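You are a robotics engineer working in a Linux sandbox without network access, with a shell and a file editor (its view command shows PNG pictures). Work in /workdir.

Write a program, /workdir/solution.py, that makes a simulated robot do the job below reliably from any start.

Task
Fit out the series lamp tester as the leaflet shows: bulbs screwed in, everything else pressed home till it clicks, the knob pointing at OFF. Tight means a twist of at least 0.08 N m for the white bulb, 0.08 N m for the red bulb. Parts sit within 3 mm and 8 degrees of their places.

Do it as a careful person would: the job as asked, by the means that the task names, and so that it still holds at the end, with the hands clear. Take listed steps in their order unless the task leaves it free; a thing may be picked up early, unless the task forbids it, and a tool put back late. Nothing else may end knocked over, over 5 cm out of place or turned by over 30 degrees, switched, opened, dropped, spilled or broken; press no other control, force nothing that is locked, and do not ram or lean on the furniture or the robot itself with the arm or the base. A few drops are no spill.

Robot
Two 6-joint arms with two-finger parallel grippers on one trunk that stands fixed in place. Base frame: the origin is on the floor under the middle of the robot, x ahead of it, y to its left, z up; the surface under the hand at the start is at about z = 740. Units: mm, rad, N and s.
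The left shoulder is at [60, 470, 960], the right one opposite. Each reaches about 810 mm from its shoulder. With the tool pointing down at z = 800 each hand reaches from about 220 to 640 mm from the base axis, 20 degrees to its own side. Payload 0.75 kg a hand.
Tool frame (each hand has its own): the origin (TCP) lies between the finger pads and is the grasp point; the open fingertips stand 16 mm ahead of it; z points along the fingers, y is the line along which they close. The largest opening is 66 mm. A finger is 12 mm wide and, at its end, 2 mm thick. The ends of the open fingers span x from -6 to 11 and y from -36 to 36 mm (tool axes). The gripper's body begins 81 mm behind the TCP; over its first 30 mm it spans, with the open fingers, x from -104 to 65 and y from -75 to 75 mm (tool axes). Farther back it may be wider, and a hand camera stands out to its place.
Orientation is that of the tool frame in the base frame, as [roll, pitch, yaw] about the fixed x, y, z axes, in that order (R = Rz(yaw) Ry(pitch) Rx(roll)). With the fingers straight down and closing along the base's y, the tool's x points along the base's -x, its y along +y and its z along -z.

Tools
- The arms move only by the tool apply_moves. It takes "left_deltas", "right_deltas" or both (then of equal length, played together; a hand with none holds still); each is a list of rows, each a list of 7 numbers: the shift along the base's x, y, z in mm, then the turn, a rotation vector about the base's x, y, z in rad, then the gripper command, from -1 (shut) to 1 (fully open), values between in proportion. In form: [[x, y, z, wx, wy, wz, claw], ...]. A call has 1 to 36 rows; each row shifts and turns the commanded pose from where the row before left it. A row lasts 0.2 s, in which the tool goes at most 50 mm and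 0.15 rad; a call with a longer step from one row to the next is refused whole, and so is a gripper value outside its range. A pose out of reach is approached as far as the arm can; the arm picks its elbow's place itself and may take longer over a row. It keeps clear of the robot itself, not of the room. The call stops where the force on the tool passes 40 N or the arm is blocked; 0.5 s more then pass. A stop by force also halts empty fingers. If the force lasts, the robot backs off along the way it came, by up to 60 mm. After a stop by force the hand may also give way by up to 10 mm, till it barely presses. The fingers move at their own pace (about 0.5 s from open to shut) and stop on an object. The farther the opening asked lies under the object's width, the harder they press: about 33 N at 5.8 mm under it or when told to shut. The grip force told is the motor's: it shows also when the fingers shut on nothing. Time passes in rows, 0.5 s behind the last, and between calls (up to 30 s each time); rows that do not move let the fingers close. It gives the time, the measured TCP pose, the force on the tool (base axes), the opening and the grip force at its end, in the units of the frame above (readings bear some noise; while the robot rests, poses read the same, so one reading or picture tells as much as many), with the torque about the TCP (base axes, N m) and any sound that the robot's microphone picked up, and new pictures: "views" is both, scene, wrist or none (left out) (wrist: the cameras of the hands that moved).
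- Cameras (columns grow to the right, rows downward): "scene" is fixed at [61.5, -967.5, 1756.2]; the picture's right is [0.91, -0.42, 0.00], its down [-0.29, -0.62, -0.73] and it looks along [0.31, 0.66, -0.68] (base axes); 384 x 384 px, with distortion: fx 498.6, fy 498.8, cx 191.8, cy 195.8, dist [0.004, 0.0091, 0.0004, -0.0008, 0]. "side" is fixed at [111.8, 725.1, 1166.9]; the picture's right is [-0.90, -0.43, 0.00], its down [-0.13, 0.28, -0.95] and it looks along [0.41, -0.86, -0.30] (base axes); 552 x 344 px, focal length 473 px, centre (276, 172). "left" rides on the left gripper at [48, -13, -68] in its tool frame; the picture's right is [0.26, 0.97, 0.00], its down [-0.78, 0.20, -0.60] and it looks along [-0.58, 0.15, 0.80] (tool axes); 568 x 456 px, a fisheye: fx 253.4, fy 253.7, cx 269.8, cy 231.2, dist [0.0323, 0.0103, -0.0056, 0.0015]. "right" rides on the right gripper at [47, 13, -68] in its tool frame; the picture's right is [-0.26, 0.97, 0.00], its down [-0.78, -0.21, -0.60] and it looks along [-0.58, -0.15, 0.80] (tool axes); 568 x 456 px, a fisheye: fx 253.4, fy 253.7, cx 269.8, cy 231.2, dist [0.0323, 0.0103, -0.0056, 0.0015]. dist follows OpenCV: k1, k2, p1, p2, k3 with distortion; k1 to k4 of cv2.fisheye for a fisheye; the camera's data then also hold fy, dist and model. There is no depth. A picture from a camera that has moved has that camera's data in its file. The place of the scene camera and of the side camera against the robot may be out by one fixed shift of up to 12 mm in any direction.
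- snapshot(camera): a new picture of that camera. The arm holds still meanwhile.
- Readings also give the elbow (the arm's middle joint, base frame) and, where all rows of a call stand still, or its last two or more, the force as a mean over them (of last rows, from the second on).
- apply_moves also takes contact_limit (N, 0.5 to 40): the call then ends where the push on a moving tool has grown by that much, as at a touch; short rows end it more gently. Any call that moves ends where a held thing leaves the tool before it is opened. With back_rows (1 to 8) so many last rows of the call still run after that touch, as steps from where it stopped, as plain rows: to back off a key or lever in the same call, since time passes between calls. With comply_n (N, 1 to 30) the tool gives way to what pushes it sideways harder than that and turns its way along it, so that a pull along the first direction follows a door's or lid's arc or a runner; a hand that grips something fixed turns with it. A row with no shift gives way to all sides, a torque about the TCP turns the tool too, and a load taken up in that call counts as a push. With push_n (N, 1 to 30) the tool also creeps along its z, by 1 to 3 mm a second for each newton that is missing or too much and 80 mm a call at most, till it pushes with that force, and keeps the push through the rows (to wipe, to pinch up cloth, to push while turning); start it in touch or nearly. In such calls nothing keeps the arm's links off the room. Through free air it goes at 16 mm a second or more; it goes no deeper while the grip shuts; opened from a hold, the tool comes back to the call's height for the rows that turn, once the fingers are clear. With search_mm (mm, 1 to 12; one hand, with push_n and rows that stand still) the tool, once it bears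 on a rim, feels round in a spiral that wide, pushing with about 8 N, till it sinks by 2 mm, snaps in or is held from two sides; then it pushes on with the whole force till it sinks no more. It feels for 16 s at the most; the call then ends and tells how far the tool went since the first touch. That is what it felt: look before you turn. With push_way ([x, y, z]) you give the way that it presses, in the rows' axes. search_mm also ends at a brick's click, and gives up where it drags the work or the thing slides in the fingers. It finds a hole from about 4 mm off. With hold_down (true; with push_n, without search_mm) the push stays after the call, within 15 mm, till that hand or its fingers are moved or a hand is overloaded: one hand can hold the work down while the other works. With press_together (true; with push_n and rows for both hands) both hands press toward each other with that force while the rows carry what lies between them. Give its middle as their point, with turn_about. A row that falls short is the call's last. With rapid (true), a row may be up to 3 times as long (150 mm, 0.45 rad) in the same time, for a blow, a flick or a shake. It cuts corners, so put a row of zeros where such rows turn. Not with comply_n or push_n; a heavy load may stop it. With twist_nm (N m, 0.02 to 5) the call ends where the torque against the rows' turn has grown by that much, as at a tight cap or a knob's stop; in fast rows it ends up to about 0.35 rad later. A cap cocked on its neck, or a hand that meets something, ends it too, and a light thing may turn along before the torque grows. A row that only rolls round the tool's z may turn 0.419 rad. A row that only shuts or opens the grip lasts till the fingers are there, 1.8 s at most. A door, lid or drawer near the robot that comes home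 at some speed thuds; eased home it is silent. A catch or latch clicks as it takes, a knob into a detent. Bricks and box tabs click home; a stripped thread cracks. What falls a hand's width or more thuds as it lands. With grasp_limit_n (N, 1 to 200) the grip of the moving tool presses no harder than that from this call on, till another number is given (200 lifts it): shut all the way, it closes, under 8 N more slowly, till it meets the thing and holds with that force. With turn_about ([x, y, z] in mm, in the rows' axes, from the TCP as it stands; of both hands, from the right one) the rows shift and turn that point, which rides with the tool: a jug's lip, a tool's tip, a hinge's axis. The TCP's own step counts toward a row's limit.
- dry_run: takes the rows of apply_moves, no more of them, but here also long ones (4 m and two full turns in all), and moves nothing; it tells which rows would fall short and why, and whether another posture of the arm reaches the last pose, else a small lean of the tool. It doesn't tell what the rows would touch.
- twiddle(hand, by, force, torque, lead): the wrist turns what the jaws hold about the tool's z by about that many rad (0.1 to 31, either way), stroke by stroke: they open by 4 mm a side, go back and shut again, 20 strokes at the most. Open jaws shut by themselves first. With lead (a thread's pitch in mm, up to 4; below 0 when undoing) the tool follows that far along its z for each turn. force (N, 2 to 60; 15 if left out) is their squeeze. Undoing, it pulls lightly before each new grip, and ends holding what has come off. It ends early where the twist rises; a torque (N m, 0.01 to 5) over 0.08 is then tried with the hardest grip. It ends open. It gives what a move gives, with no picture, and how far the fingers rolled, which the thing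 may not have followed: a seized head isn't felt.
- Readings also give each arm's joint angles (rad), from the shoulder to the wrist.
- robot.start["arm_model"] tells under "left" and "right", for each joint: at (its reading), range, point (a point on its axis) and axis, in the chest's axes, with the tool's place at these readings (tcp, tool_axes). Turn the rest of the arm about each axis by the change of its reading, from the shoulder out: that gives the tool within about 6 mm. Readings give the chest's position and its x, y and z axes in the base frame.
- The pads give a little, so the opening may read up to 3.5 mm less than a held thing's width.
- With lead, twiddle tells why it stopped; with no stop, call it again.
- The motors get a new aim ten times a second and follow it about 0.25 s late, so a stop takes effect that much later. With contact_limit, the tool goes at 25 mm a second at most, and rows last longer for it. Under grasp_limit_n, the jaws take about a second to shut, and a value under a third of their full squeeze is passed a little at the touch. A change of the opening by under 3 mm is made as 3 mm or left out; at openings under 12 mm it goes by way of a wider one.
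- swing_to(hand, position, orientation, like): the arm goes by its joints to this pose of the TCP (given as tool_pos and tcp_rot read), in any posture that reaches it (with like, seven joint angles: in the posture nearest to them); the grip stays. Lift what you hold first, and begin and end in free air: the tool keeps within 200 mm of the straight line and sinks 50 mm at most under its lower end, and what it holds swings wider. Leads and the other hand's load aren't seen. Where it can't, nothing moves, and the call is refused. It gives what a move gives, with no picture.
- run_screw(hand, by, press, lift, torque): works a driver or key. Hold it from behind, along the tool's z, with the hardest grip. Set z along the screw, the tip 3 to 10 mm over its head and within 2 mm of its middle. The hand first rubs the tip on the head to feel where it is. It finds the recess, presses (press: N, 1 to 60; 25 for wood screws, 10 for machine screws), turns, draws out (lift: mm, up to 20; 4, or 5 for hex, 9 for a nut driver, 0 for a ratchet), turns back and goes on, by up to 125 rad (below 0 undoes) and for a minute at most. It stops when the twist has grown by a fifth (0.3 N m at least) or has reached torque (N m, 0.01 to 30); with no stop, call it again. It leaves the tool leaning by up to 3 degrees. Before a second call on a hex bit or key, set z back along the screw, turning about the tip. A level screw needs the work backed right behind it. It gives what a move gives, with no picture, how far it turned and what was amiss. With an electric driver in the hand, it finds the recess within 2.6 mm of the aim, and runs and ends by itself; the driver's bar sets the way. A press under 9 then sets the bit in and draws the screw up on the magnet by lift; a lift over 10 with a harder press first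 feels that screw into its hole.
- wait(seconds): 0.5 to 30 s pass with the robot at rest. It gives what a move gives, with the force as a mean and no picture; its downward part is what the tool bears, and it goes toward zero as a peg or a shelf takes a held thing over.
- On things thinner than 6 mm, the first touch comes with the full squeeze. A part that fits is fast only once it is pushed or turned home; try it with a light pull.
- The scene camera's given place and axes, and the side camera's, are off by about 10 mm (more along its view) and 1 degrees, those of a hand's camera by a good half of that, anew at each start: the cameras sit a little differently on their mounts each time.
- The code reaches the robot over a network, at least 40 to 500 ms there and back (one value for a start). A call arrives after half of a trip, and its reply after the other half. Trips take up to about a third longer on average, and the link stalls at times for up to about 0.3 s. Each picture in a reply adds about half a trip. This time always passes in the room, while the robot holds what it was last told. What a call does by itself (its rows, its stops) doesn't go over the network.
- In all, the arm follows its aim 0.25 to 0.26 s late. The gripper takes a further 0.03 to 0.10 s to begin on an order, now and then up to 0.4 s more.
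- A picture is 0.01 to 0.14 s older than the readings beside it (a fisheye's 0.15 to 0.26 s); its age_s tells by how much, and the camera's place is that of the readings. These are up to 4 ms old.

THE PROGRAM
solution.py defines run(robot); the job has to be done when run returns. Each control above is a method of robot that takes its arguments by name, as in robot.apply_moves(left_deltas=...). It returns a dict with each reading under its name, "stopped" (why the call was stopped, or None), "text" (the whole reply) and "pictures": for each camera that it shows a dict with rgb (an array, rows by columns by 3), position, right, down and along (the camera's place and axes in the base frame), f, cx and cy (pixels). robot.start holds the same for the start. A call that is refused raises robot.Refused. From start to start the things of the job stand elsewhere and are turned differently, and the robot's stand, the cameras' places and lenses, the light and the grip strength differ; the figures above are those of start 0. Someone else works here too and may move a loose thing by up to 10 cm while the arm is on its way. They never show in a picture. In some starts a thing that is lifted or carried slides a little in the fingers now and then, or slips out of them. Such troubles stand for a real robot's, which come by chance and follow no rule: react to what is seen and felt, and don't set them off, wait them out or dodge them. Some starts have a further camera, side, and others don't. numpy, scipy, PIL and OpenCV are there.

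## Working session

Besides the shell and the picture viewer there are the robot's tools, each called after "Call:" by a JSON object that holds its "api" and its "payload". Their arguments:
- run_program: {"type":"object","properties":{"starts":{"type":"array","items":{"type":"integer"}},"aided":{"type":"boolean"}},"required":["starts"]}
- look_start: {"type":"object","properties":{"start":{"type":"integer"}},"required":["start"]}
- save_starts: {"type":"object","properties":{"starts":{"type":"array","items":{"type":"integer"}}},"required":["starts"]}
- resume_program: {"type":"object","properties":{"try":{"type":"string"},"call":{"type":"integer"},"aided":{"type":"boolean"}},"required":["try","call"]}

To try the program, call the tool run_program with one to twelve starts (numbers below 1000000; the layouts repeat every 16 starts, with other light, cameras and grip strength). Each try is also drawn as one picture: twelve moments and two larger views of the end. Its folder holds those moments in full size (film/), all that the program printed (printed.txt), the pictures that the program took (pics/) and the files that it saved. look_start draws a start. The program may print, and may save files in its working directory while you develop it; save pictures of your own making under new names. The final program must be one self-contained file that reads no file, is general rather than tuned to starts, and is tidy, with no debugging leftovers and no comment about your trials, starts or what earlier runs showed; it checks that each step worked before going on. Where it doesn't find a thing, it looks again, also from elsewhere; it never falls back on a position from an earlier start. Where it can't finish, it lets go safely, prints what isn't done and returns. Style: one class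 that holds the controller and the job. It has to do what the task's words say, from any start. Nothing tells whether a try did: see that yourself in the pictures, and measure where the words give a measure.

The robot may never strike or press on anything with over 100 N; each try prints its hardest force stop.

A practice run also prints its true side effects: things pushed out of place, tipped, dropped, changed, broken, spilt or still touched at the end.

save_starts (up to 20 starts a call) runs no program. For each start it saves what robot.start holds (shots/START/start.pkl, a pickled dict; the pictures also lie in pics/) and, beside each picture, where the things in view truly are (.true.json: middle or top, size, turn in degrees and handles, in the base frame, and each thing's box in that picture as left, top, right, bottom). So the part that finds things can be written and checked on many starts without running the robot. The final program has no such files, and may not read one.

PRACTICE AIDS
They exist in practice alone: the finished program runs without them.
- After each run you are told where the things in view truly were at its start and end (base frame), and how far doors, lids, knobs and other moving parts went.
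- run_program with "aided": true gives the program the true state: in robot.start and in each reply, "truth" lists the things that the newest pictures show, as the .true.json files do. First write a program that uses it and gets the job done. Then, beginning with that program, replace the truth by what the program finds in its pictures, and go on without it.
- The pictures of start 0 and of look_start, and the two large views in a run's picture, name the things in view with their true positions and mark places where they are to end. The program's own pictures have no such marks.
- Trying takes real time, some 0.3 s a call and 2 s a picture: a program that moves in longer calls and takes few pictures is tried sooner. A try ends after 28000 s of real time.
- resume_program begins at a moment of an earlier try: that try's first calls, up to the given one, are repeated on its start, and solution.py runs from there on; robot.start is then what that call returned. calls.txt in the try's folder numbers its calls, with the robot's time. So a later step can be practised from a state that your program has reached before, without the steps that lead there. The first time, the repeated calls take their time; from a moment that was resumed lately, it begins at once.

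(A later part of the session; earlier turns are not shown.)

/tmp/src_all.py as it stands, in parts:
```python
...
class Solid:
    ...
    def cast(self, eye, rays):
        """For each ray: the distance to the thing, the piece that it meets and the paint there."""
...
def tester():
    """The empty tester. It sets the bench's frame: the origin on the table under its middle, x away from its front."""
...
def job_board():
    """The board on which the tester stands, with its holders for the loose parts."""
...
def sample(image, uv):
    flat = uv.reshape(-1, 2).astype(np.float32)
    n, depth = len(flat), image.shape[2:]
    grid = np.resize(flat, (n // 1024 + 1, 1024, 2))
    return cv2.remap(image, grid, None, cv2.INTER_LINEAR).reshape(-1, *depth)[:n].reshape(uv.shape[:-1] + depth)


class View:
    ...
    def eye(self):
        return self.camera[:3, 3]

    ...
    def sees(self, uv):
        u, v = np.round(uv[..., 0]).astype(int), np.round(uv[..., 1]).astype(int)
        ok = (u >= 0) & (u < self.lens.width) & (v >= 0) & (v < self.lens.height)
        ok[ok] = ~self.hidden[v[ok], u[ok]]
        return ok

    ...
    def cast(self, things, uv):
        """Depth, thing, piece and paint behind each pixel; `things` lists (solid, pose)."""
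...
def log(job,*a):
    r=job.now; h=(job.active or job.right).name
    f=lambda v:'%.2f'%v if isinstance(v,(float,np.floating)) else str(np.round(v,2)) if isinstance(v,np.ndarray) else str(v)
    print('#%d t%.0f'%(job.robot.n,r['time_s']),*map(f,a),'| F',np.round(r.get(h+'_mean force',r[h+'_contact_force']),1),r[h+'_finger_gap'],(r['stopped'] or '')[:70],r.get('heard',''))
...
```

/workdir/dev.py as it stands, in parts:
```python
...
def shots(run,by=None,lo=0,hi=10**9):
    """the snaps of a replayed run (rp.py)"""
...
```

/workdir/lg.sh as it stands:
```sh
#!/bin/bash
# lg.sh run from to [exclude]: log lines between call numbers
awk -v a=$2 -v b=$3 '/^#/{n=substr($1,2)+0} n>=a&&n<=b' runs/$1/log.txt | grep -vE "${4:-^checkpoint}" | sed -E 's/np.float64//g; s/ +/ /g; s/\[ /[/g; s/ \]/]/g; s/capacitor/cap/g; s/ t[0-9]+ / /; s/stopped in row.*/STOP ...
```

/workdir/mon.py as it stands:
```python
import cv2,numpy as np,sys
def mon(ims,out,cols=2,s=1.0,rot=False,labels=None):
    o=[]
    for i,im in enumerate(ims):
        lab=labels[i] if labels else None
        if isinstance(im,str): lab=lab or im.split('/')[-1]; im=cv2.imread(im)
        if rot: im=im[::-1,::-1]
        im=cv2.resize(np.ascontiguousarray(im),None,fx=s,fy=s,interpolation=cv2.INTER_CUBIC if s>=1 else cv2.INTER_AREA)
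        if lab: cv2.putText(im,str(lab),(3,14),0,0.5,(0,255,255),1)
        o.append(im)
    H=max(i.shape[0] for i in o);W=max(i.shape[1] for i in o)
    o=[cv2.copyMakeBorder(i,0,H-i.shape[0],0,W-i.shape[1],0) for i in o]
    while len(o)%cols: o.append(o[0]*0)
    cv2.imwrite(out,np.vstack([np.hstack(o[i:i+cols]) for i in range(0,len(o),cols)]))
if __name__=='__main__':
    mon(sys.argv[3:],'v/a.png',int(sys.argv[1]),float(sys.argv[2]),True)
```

View /workdir/v/a.png

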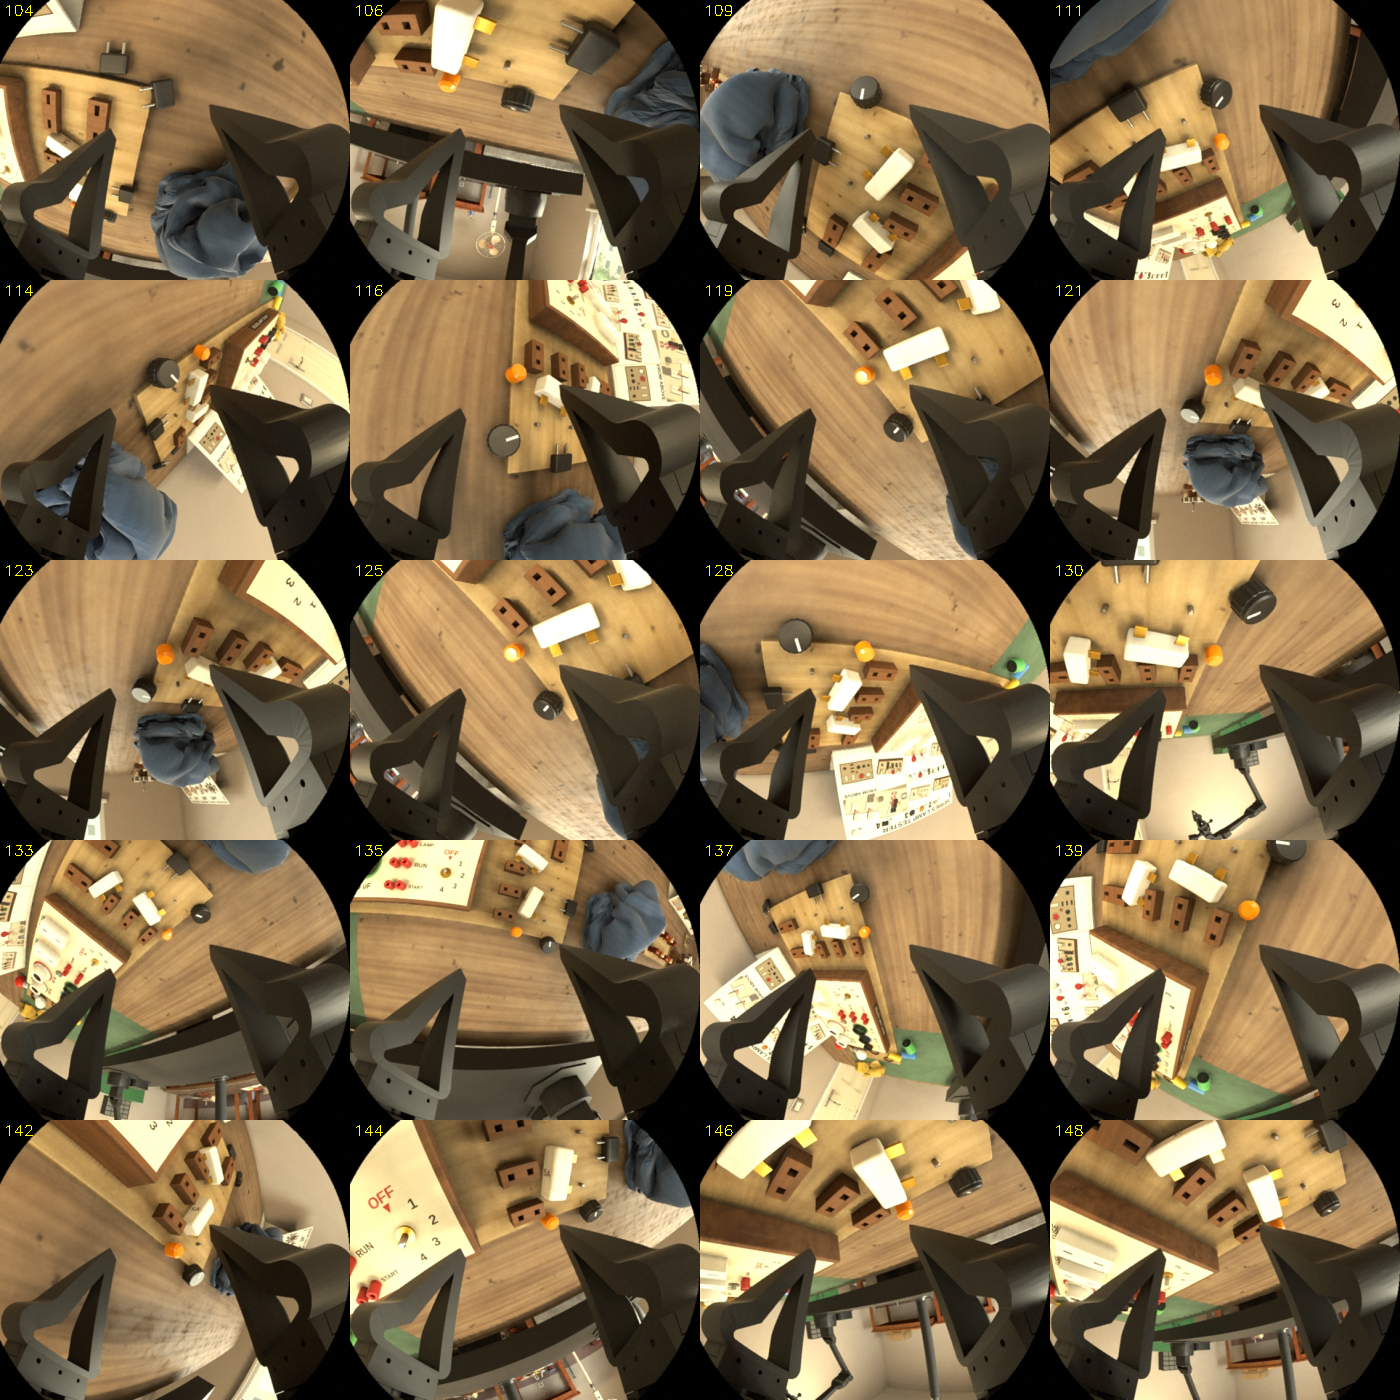

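```bash
cd /workdir; cat rp.py; cat src/g_find.py
```

```text
"""rp.py run [n0 n1]: replays a run with its own code; saves what every snap saw to runs/X/snaps.pkl"""
import sys,pickle,glob,gzip,io,os,contextlib
run=sys.argv[1]; src=open(f'/workdir/runs/{run}/solution.py').read(); exec(compile(src,'sol','exec'))
run=sys.argv[1]
class Done(BaseException): pass
def stream():
    with open(f'/workdir/runs/{run}/calls.pkl','rb') as f:
        while True:
            try: e=pickle.load(f)
            except (EOFError,pickle.UnpicklingError): raise Done()
            if e[0]!='note': yield e
class Replay:
    class Refused(Exception): pass
    def __init__(s): s.it=stream(); s.n=-1; s.truth=None; s.start=s.next()[2]
    def next(s):
        e=next(s.it); s.n+=1
        if len(sys.argv)>2 and s.n>int(sys.argv[2]): raise Done()
        if e[2].get('truth'): s.truth=e[2]['truth']
        for p in (e[2].get('pictures') or {}).values(): s.png=p['rgb']; p['rgb']=cv2.imdecode(np.frombuffer(p['rgb'],np.uint8),1)
        return e
    def __getattr__(s,name):
        def call(**kw):
            e=s.next(); assert e[0]==name,(s.n,name,e[0]); return e[2]
        return call
robot=Replay(); job=Job(robot); checkpoint=lambda job:None; snap=Job.snap; out=open(f'/workdir/runs/{run}/snaps.pkl','wb')
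def keep(self,arm):
    v=snap(self,arm); fr=sys._getframe(1); names=[]
    while fr: names.append(fr.f_code.co_name); fr=fr.f_back
    pickle.dump(dict(n=robot.n,by=names[:5],hand=arm.name,png=robot.png,camera=v.camera,mount=arm.mount,gap=self.gap(arm),gain=arm.gain,found=v.found,hold=arm.hold if arm.load else None,
        load=self.parts.index(arm.load) if arm.load else None,parts=[(p.kind.name,p.pose,p.socket is not None) for p in self.parts],truth=robot.truth,tester=robot.__dict__.get('tester')),out); return v
Job.snap=keep
try:
    with contextlib.redirect_stdout(io.StringIO()): job.work()
except Done: pass
print(run,robot.n)


# ---------------------------------------------------------------- finding the parts

def backdrop(tone, behind):
    """How well tones suit what lies behind them: a paint of the bench, or the table (below 0)."""
    bare = np.maximum(density(tone, TABLE), density(tone, MAT))
    return np.where(behind < 0, bare, np.max([density(tone, BOARD), density(tone, WOOD), density(tone, behind)], 0))


def floor_height(x, y):
    """The height of the table, the job board or the tester's plate."""
    return np.where((np.abs(x) < 105) & (np.abs(y) < 165), PLATE, BOARD_TOP * ((np.abs(x) < 125) & (np.abs(y) < 360)))


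class Part:
    """A part where it was last seen or left; `socket` is its place once it is fitted."""

    def __init__(self, kind, T):
        self.kind, self.socket, self.inspected = kind, None, False
        self.put(T)

    def put(self, T):
        self.pose, self.middle, self.thing, self.patches = T, T[:3, 3], (self.kind.solid, T), None

    def overlaps(self, other):
        points = np.r_[self.kind.skin, self.kind.skin / 3]
        return other.kind.solid.distance(apply(inv(other.pose) @ self.pose, points)).min() < -4


class Clues:
    """For a view at half its size: which pixels show a paint that the bench and the table don't account for."""

    def __init__(self, view, bench):
        self.view, self.tone = view, tones(view.image[::2, ::2] / np.float32(64))
        down = -view.rays(view.lens.pixels[::2, ::2])[..., 2]
        self.footprint = np.float32((2 * (view.eye[2] - 20) / view.lens.f[0] / np.maximum(down, 0.05)) ** 2)
        self.blind, self.maps = view.hidden[::2, ::2] | (down < 0.2), {}
        depth, _, _, paint = view.cast([(bench, np.eye(4))], view.lens.pixels[::4, ::4].reshape(-1, 2))
        size = view.hidden[::4, ::4].shape
        self.depth, paint = np.float32(depth.reshape(size).clip(0, 5000)), paint.reshape(size).repeat(2, 0).repeat(2, 1)
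        self.ground = np.zeros(paint.shape, np.float32)
        for p in np.unique(paint):
            near = cv2.dilate(np.uint8(paint == p), np.ones((5, 5), np.uint8)) > 0
            self.ground[near] = np.maximum(self.ground[near], (1 + (p >= 0)) * backdrop(self.tone[near], p))
        plain = np.uint8(((self.ground > 1.5) | (backdrop(self.tone, BOARD) > 1.5) | (paint >= 0)) & ~self.blind)
        patches = cv2.connectedComponents(cv2.morphologyEx(plain, cv2.MORPH_OPEN, np.ones((3, 3), np.uint8)))[1]
        near_bench = np.bincount(patches.ravel(), paint.ravel() >= 0) > 20
        self.plain = np.float32(np.where(patches > 0, (near_bench | (np.bincount(patches.ravel()) > 2500))[patches], -1))

    def of(self, paint):
        """From -1, against the paint, to 1; patches too large for a part count little."""
        if paint not in self.maps:
            own = density(self.tone, paint)
            values = np.float32((own - self.ground - 0.1) / (own + self.ground + 0.1) * ~self.blind)
            patches = cv2.connectedComponents(cv2.erode(np.uint8(values > 0), np.ones((3, 3), np.uint8)))[1]
            large = np.bincount(patches.ravel(), self.footprint.ravel()) > 4500
            large = cv2.dilate(np.uint8(large[patches] & (patches > 0)), np.ones((5, 5), np.uint8)) > 0
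            self.maps[paint] = np.minimum(values, np.where(large, np.float32(0.3), np.float32(1)))
        return self.maps[paint]

    def shows(self, P, slack):
        uv = self.view.project(P)
        return self.view.sees(uv) & (sample(self.depth, uv / 4) > np.linalg.norm(P - self.view.eye, axis=-1) - slack)

    def explain(self, part):
        """Take the pixels of a known part out of the search."""
        hull = cv2.convexHull(np.int32(self.view.project(apply(part.pose, part.kind.skin)) / 2 + 0.5))
        self.blind = cv2.fillConvexPoly(np.uint8(self.blind), hull, 1) > 0
        for values in self.maps.values():
            values[self.blind] = 0


def spots(clues, kind, area, count):
    """The places in an area (x and y ranges) where the views agree on a patch of the kind's paint and size."""
    cell = 4.0
    x, y = np.meshgrid(np.arange(*area[0], cell), np.arange(*area[1], cell), indexing="ij")
    radius, thin = kind.size / cell, -kind.solid.pieces[0].distance(np.zeros(3))
    layers = np.stack([np.stack([x, y, floor_height(x, y) + thin + lift], -1) for lift in (0, 13, 28)]).astype(np.float32)
    total, weight = np.zeros((2,) + layers.shape[:3], np.float32)
    for clue in clues:
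        w = clue.shows(layers, 8) * (250 / np.linalg.norm(layers - clue.view.eye, axis=-1)) ** 2
        total += w * sample(clue.of(kind.paint), clue.view.project(layers) / 2)
        weight += w
    votes = np.maximum(total / (weight + 0.3) + 0.5, 0)
    score = np.subtract(*(ndimage.gaussian_filter(votes, (0, blur * radius, blur * radius)) for blur in (0.3, 1.1)))
    best = score.max(0)
    i, j = np.nonzero((best == ndimage.maximum_filter(best, int(1.3 * radius) | 1)) & (best > 0.12))
    order = np.argsort(-best[i, j])[:count]
    return layers[score.argmax(0)[i, j], i, j][order].astype(float)


def witnesses(clues, point, count):
    """The few views that show a point best, from ways that differ."""
    clues = [clue for clue in clues if clue.shows(point + 8 * np.r_[np.eye(3), -np.eye(3)], 25).sum() >= 5]
    chosen = []
    while clues and len(chosen) < count:
        def cost(clue):
            way = clue.view.eye - point
            apart = min([angle_between(way, other.view.eye - point) for other in chosen] + [0.6])
            return np.linalg.norm(way) / (0.4 + apart)
        chosen.append(min(clues, key=cost))
        clues.remove(chosen[-1])
    return chosen


class Silhouettes:
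    """The patches of a kind's paints about a spot, their rims stressed, cut from several views for a pinhole camera that faces the spot."""

    HALF = 80

    def __init__(self, clues, kind, spot):
        self.kind, self.cuts = kind, []
        a, b = np.meshgrid(*[np.arange(-self.HALF, self.HALF + 1.0)] * 2)
        for clue in clues:
            facing = pose(frame(spot - clue.view.eye, EX), clue.view.eye)
            f = np.linalg.norm(spot - clue.view.eye)
            uv = clue.view.project(apply(facing, np.stack([a, b, np.full_like(a, f)], -1))) / 2
            matrix = np.array([[f, 0, self.HALF], [0, f, self.HALF], [0, 0, 1]]) @ inv(facing)[:3]
            maps = {paint: sample(clue.of(paint), uv) for paint in set(kind.dot_paints)}
            maps = {paint: values - 0.75 * cv2.GaussianBlur(values, (0, 0), 0.2 * kind.size) for paint, values in maps.items()}
            self.cuts.append((clue.view.eye, np.float32(matrix), maps))

    def cover(self, poses):
        """For each pose: the share of the part's silhouettes that shows its paints, less the share that doesn't."""
        kind, poses, total = self.kind, np.float32(poses), 0
        for eye, matrix, maps in self.cuts:
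            way = np.einsum("ni,nij->nj", np.float32(unit(eye - poses[:, :3, 3])), poses[:, :3, :3])
            rows = (matrix @ poses).transpose(1, 0, 2).reshape(-1, 4)
            for paint, values in maps.items():
                own = kind.dot_paints == paint
                u, v, w = (rows @ kind.dots[own].T).reshape(3, len(poses), -1)
                facing = np.maximum(way @ kind.normals[own].T, 0)
                total = total + (cv2.remap(values, u / w, v / w, cv2.INTER_LINEAR) * facing).sum(1)
        return 4 * total / len(self.cuts) / len(kind.dots)

    def search(self, spot, space):
        """For each side that the part may have uppermost: the pose about the spot that covers the patches best."""
        random, sides = np.random.default_rng(1), len(self.kind.rests)
        turns = Rotation.from_rotvec(random.normal(size=(sides * 400, 3)) * 0.2).as_matrix().reshape(sides, 400, 3, 3)
        turns = turns @ rot_z(around(400)) @ self.kind.rests[:, None]
        strays = random.normal(size=(sides, 400, 3)) * (2 + 0.3 * self.kind.size * random.random((sides, 400, 1)) ** 2)
        poses = pose(turns, spot + strays - turns @ self.kind.dots[:, :3].mean(0) * random.random((sides, 400, 1)))
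        for count, spread in zip(np.geomspace(12, 1.1, 14).astype(int), np.geomspace(1.0, 0.1, 14)):
            flat = poses.reshape(-1, 4, 4)
            scores = (self.cover(flat) - unrest(self.kind, flat, space)).reshape(poses.shape[:-2])
            if poses.ndim == 5:
                poses, scores = np.take_along_axis(poses, scores.argmax(2)[..., None, None, None], 2)[:, :, 0], scores.max(2)
            best = np.take_along_axis(poses, np.argsort(-scores, 1)[:, :count, None, None], 1)[:, :, None]
            steps = random.normal(size=(sides, count, 60 // count + 5, 6)) * spread
            steps[..., 0, :], steps[..., 1::3, :3], steps[..., 2::3, 3:] = 0, 0, 0
            turns = Rotation.from_rotvec(0.25 * steps[..., 3:].reshape(-1, 3)).as_matrix().reshape(sides, count, -1, 3, 3)
            poses = pose(turns @ best[..., :3, :3], best[..., :3, 3] + 3.5 * steps[..., :3])
        order = np.argsort(-scores.max(1))
        return best[order, 0, 0], scores.max(1)[order]


def unrest(kind, poses, space):
    """How unlikely these poses are for a part at rest: sunk into something, afloat or askew."""
    gap = space.clearance(poses, kind.dots[::2, :3])
    x, y, z = np.abs(poses[:, 2, :3]).T
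    level = np.maximum(z, np.hypot(x, y) if kind.round else np.maximum(x, y))
    return 0.04 * np.maximum(-gap - 1.5, 0) + 0.02 * np.clip(gap - 2.5, 0, 5) + 0.15 * np.arccos(np.minimum(level, 1))


def fine_pose(views, solid, T, others, reaches=(6, 4, 3), prior=weights(5, 0.2), slack=1.0):
    """Lay a thing's outline on the edges in the views; also gives the share of it that was found."""
    guess = T
    for reach in reaches:
        edges = [view.edges([(solid, T)] + others, reach, 2.0 + reach / 6, slack) for view in views]
        x, _, found = align(edges, T[:3, 3], prior, difference(guess, T), np.geomspace(reach / 2.5, max(reach / 8, 0.6), 6))
        T = nudged(T, x)
    return T, found


def pixels_about(view, middle, reach):
    """The pixels in sight of a square grid that faces the camera."""
    a, b = combinations(*[np.linspace(-reach, reach, 50)] * 2)
    uv = view.project(middle + np.c_[a, b, 0 * a] @ frame(middle - view.eye, EX).T)
    return uv[view.sees(uv)]


def resemblance(views, kind, poses, others, on_table=True):
    """For each pose: how well the part, drawn there, accounts for the pixels that it would cover, from -1 to 1."""
    total, area = np.zeros((2, len(poses)))
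    for view in views:
        uv = pixels_about(view, poses[0, :3, 3], kind.size)
        tone = tones(view.colours(uv))
        behind, _, _, paint = view.cast(others, uv)
        ground = backdrop(tone, paint) + 0.1
        for k, T in enumerate(poses):
            depth, _, _, paint = view.cast([(kind.solid, T)], uv)
            on = (depth < behind + 3) & (paint >= 0)
            own = density(tone[on], paint[on])
            total[k] += ((own - ground[on]) / (own + ground[on]) if on_table else 2 * likeness(tone[on], paint[on], 2.0) - 1).sum()
            area[k] += on.sum()
    return total / (area.mean() + 20)


def marking(view, kind, poses, others):
    """For each pose: how plainly the part's mark shows where it then would (1 and more is plain; below 0 it is missing)."""
    mark, middles = kind.mark, apply(poses, kind.mark.points.mean(0))
    uv = view.project(apply(poses, np.r_[mark.points, mark.beside]))
    seen = view.sees(uv).all(1) & (view.cast(others, view.project(middles))[0] > np.linalg.norm(middles - view.eye, axis=1) - 3)
    facing = (poses[:, :3, :3] @ kind.telling * unit(view.eye - middles)).sum(1)
    on, beside = np.split(tones(view.colours(uv)) @ mark.mix, [len(mark.points)], 1)
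    value = np.median(on, 1) - (np.median(beside, 1) if beside.size else 0)
    return seen * np.maximum(facing - 0.15, 0) * (value - mark.least) / mark.plain


def prongs(view, kind, poses, others):
    """The same for the part's pins or blades: by their paint and, except on the lettered plate, by standing out to both sides."""
    prong, axes = kind.solid.pieces[1], poses[:, :3, :3]
    heights = np.linspace(kind.foot + 1.5, prong.centre[2] + 3, 5)
    P = apply(poses, np.array([[*piece.centre[:2], z] for piece in kind.solid.pieces[1:] for z in heights]))
    across = unit(np.cross(axes[:, None, :, 2], P - view.eye))
    half = (across @ axes @ (prong.skin(4.0) - prong.centre).T).max(-1, keepdims=True)
    steps = np.concatenate([half + 2.3, -half - 2.3, half * np.linspace(-0.8, 0.8, 5)], -1)
    uv, middles = view.project(P[..., None, :] + steps[..., None] * across[..., None, :]), view.project(P)
    _, thing, piece, _ = np.stack([view.cast([(kind.solid, T)] + others, line) for T, line in zip(poses, middles)], 1)
    behind = view.cast(others, middles.reshape(-1, 2))[3].reshape(thing.shape)
    beside, on = np.split(tones(view.colours(uv)), [2], -2)
    contrast = np.linalg.norm((on[..., None, :] - beside[..., None, :, :]) * [1.5, 1.5, 1], axis=-1).min(-1).max(-1)
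    own, ground = density(on, prong.paint) + 0.1, density(on, kind.paint) + backdrop(on, behind[..., None])
    plainness = (behind != CREAM) * np.clip((contrast - 0.27) / 0.16, -1, 1) + 0.3 * (half * (own - ground) / (own + ground)).mean(-1)
    return (plainness * (view.sees(uv).all(-1) & (thing == 0) & (piece > 0))).mean(1)


def twin_scores(views, kind, T, others):
    """For each twin of a pose: how plainly the views show the part lying that way round."""
    return sum((marking if kind.mark else prongs)(view, kind, T @ kind.twins, others) for view in views)


def true_twin(views, kind, T, others):
    """The pose turned the way round that the part lies."""
    if len(kind.twins) == 1:
        return T
    scores = twin_scores(views, kind, T, others)
    return T @ kind.twins[scores.argmax()] if scores.max() > scores[0] + 0.3 else T


def aimed(views, kind, T):
    """The pose of a knob, turned to the run of its pointer's bright line in the views that face it."""
    along, across = np.meshgrid(np.arange(4, 13.1), np.arange(-4, 4.1, 0.25), indexing="ij")
    slopes, trusts = [0.0], [1.0]
    for view in views if kind.turnable else ():
        uv = view.project(apply(T, np.stack([along, across, 0 * along + kind.top], -1)))
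        if view.sees(uv).all() and unit(view.eye - T[:3, 3]) @ T[:3, 2] > 0.4:
            light = view.colours(uv).sum(-1)
            bright = np.maximum(light - (light.max(1) + light.min(1))[:, None] / 2, 0) + 1e-6
            line, (scatter,), *_ = np.polyfit(along[:, 0], (bright * across).sum(1) / bright.sum(1), 1, full=True)
            slopes.append(line[0])
            trusts.append(1 / (0.1 + scatter) ** 2)
    return T @ pose(rot_z(np.average(slopes, weights=trusts)))


def telling_ways(views, kind, T, others):
    """While the views leave in doubt which way round a part lies: the ways from which that would show."""
    if len(kind.twins) == 1:
        return []
    scores = twin_scores(views, kind, T, others)
    rival = np.where(np.trace(kind.twins, axis1=1, axis2=2) < 3.8, scores, -np.inf).argmax()
    ways = (T @ kind.twins[[0, rival]])[:, :3, :3] @ kind.telling
    return [way for way in ways if scores[0] - scores[rival] < 1 and way[2] > -0.7]


def shows_prongs(views, kind, T, others):
    """Whether a part shows its pins or blades, if it has any and they are in the open."""
    sunk = any(np.linalg.norm(T[:3, 3] - place[:3, 3]) < 12 for place in kind.holders + kind.sockets)
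    return kind.round or sunk or floor_height(*T[:2, 3]) == PLATE or twin_scores(views, kind, T, others)[0] > 0.4


def size_up(clues, kind, spot, others, space, guesses=(), shakes=0):
    """The pose of a part of this kind near a spot, and how sure it is that there is one.

    The best poses are shaken up to so many times, to see whether they settle in a better place."""
    clues = witnesses(clues, spot, 4)
    if len(clues) < 2:
        return None, 0.0
    views, random = [clue.view for clue in clues], np.random.default_rng(2)

    def settled(T, reaches, loose=True):
        T, _ = fine_pose(views, kind.solid, T, others, reaches, weights(5, 0.4))
        T, found = fine_pose(views, kind.solid, true_twin(views, kind, T, others), others, (4, 3))
        like = (resemblance(views, kind, T[None], others) - loose * unrest(kind, T[None], space))[0]
        small = max(sample(clue.of(kind.paint), clue.view.project(apply(T, kind.dots[:, :3] / 2)) / 2).max() for clue in clues)
        return T, 2 * found ** 2 * np.sqrt(max(like, 0) * max(small, floor_height(*T[:2, 3]) == PLATE))

    poses, scores = Silhouettes(clues, kind, spot).search(spot, space)
    tries = [settled(T, (5,)) for T in [*poses[scores > max(0.05, scores[0] - 0.15)][:4], *guesses]]
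    tries += [settled(T, (5,), False) for T in kind.holders + kind.sockets if np.linalg.norm(T[:2, 3] - spot[:2]) < 20]
    if not tries:
        return None, 0.0
    for k in range(shakes):
        tries.sort(key=score_of, reverse=True)
        if not 0 < tries[0][1] < 0.7:
            break
        T = tries[k % 4 // 2 % len(tries)][0] @ random.choice(kind.twins)
        T = nudged(T, np.r_[0, 0, 0, random.normal(size=3) * 5 / kind.size])
        tries.append(settled(pose(rot_z(1.2 * k) @ kind.rests[0], tries[0][0][:3, 3]) if k % 2 else T, (8, 5)))
    T, sure = max(tries, key=score_of)
    return true_twin(views, kind, T, others), sure


def find_parts(clues, wanted, area, others, space):
    """The parts of the `wanted` kinds (a list, with repeats) that the views surely show in an area, and the doubtful ones."""
    parts, doubtful, wanted = [], [], list(wanted)
    for paint in (GREEN, BLUE, YELLOW, RED, ORANGE, CHINA, BAKELITE):
        sightings = []
        for kind in {kind.name: kind for kind in wanted if kind.paint == paint}.values():
            for rank, spot in enumerate(spots(clues, kind, area, 6 + 2 * wanted.count(kind))):
                T, sure = size_up(clues, kind, spot, others, space)
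                sightings.append((Part(kind, at(*spot) if T is None else T), sure + 0.05 / (2 + rank)))
        for part, sure in sorted(sightings, key=score_of, reverse=True):
            if part.kind not in wanted or any(part.overlaps(other) for other in parts):
                continue
            if sure < 0.2:
                doubtful.append((part, sure))
                continue
            wanted.remove(part.kind)
            parts.append(part)
            for clue in clues:
                clue.explain(part)
    return parts, [part for part, _ in sorted(doubtful, key=score_of, reverse=True)]


def held_pose(view, kind, tool, holds, others, doubt):
    """The pose of a part between the jaws: near one of the likely `holds`, unless it shows clearly better where it may have slid."""
    axes = np.kron(np.eye(2), tool[:3, :3])

    def settled(T, reaches, doubt):
        prior = axes @ weights(np.array([1, 0.5, 1]) * doubt, np.array([0.015, 0.04, 0.015]) * doubt) @ axes.T
        T, found = fine_pose([view], kind.solid, T, others, reaches, prior, 2.0)
        return T, found * (1 + resemblance([view], kind, T[None], others, False)[0]) / 2

    found = [settled(tool @ hold, reaches, doubt) for hold in holds for reaches in ((8, 4, 3), (20, 10, 5, 3))]
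    found = [(T, 1.2 * score + 0.06 - 0.01 * min(k, 3)) for k, (T, score) in enumerate(found)]
    x, z, tilt = combinations(*[np.arange(-10, 10.1, 1.25)] * 2, (-0.05, 0, 0.05))
    slides = np.c_[x, 0 * x, z, 0 * x, tilt, 0 * x] @ axes.T
    for tilt in np.arange(-4, 5) * 0.15:
        T = tool @ turned_about(holds[0], PADS, tilt * EY)
        edges = view.edges([(kind.solid, T)] + others, 32, 6.0, 2.0)
        votes = agreement(edges.offset, edges.score, slides @ edges.jacobian(T[:3, 3]).T, 3.5)[0].sum(1)
        T, score = settled(nudged(T, slides[(votes * (1 - 0.01 * np.hypot(x, z))).argmax()]), (5, 3), 1.5)
        slip = difference(T, tool @ holds[0])
        unseen = abs(slip[:3] @ unit(T[:3, 3] - view.eye))
        found.append((T, (score > 0.2) * score / (1 + 0.01 * np.linalg.norm(slip[:3]) + 0.03 * unseen + 0.25 * np.linalg.norm(slip[3:]))))
    poses, scores = map(np.array, zip(*found))
    return poses[(scores + 0.5 * resemblance([view], kind, poses, others)).argmax()]
```

```bash
cd /workdir; (python3 rp.py 045_start1032 330 &  python3 rp.py 045_start1018 760; wait) 2>&1 | tail -3; cat > e29.py <<'EOF'
from dev import *
np.set_printoptions(precision=2)
for run in sys.argv[1:]:
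  for h in ('left','right'):
    R=[]
    for s in shots(run):
        if s['hand']!=h: continue
        v=s['view']; uv=v.lens.pixels[::6,::6].reshape(-1,2); uv=uv[v.sees(uv)]
        paint=v.cast([(tester(),np.eye(4)),(job_board(),np.eye(4))],uv)[3]; c=sample(v.raw,uv)
        med=lambda p:np.median(c[paint==p],0) if (paint==p).sum()>100 else np.full(3,np.nan)
        R.append(np.r_[np.log(s['gain']),med(CREAM),med(BOARD),s['found']])
    print(run,h,len(R)); print(np.nanpercentile(R,[10,50,90],axis=0))
EOF
python3 e29.py 045_start1032 045_start1018
```

```text
045_start1032 332
045_start1018 762
045_start1032 left 33
[[ -0.25  -0.16  -0.1  217.6  187.4  146.8  146.3  110.    68.2    0.45]
 [ -0.15  -0.06  -0.01 239.   209.   164.5  158.   119.    75.     0.55]
 [ -0.04   0.04   0.1  252.   220.   175.4  172.   129.8   80.8    0.67]]
045_start1032 right 116
[[ -0.35  -0.3   -0.15 255.   252.4  179.   169.5  131.    77.     0.39]
 [ -0.31  -0.27  -0.12 255.   254.   194.   188.5  147.    87.     0.47]
 [ -0.23  -0.18  -0.03 255.   255.   212.6  211.   167.    98.     0.56]]
045_start1018 left 81
[[ -0.18  -0.16  -0.17 206.85 188.85 157.   138.   109.    72.     0.52]
 [ -0.1   -0.08  -0.08 227.25 208.   173.   152.   121.    82.     0.61]
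 [ -0.02   0.     0.   242.3  225.3  190.25 164.5  132.    90.     0.68]]
045_start1018 right 245
[[ -0.35  -0.3   -0.32 254.   227.   187.   159.   124.    86.     0.39]
 [ -0.28  -0.23  -0.25 255.   254.   213.   182.   142.    97.75   0.48]
 [ -0.19  -0.14  -0.17 255.   255.   235.8  204.7  162.   112.     0.59]]
```

```bash
cd /workdir; (python3 rp.py 045_start129; python3 rp.py 045_start1021 ) > /tmp/r1 2>&1 &
cd /workdir; (python3 rp.py 045_start1036; python3 rp.py 045_start1078) > /tmp/r2 2>&1; wait; cat /tmp/r1 /tmp/r2; ls runs/*/snaps.pkl; ./lg.sh 045_start1018 0 760 '^checkpoint|push|in hand|grip|gap|tip on|eased|touch' 120 | sed 's/| F.*//' | awk 'NR<=14 || /TROUBLE|confirm|==/' | head -60
```

```text
045_start129 755
045_start1021 699
045_start1036 769
045_start1078 792
runs/024_start32/snaps.pkl
runs/024_start33/snaps.pkl
runs/024_start37/snaps.pkl
runs/024_start39/snaps.pkl
runs/025_start34/snaps.pkl
runs/025_start35/snaps.pkl
runs/025_start36/snaps.pkl
runs/025_start38/snaps.pkl
runs/025_start40/snaps.pkl
runs/025_start41/snaps.pkl
runs/025_start42/snaps.pkl
runs/025_start43/snaps.pkl
runs/026_start18/snaps.pkl
runs/026_start43/snaps.pkl
runs/026_start44/snaps.pkl
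runs/026_start45/snaps.pkl
runs/026_start46/snaps.pkl
runs/026_start47/snaps.pkl
runs/026_start58/snaps.pkl
runs/026_start59/snaps.pkl
runs/030_start49/snaps.pkl
runs/030_start50/snaps.pkl
runs/030_start54/snaps.pkl
runs/033_start56/snaps.pkl
runs/033_start57/snaps.pkl
runs/045_start1018/snaps.pkl
runs/045_start1021/snaps.pkl
runs/045_start1032/snaps.pkl
runs/045_start1036/snaps.pkl
runs/045_start1078/snaps.pkl
runs/045_start129/snaps.pkl
== lens [4. -3.] MB 251 cpu 6
#78 inspected [('lens', 0.21)] (err [-0. 0. 1.] tilt 1/0) 
#80 inspected [('lens', 0.38)] (err [0. 0. 1.] tilt 1/0) 
#80 plan lens 1.20 right [-0.24 0.06 -0.97] [True] 
#101 wiggled [-0.64 0.11 3.27] 
#111 confirm [-0.24 -0.09 0.97 -0.23 0.68 0.] 0.20 -0.67 (err [-0. -0. -1.] tilt 1/0) 
#113 confirm [-0.28 -0.09 1.11 -0.02 0.13 0.] 0.24 -0.40 (err [-0. -0. -0.] tilt 0/0) 
#115 confirm [-0.23 -0.14 1.05 -0.25 0.25 -0.] 0.24 -0.44 (err [-0. -0. -0.] tilt 0/0) 
#115 TROUBLE it doesn't sit in its place 
#119 inspected [('lens', 0.0)] ?? (err [-0. 1. -3.] tilt 95/0) 
#121 inspected [('lens', 0.0)] ?? (err [-0. 3. -3.] tilt 91/0) 
#123 inspected [('lens', 0.0)] ?? (err [2. 1. -3.] tilt 82/0) 
#133 inspected [('lens', 0.0)] ?? (err [1. -3. -5.] tilt 86/0) 
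#135 inspected [('lens', 0.0)] ?? (err [0. -1. -3.] tilt 97/0) 
#462 TROUBLE it was not found 
#664 confirm [0.06 0.14 0.32 -0.97 -0.95 -0.] 0.25 -0.25 (err [0. 0. -1.] tilt 1/0) 
#666 confirm [-0.05 0.24 0.7 -1.38 -1.15 0.] 0.22 -0.35 (err [-0. 0. -1.] tilt 2/0) 
#668 confirm [-0.06 0.17 0.86 -0.89 -1.07 0.] 0.23 -0.26 (err [-0. 0. -1.] tilt 1/0) 
#668 TROUBLE it doesn't sit in its place 
#680 confirm [-0.26 -0.06 0.99 -0.11 1.14 -0.] 0.32 -0.02 (err [-0. -0. -1.] tilt 1/0) 
== knob [-55. -118.] MB 357 cpu 162
#727 TROUBLE it doesn't click home 
```

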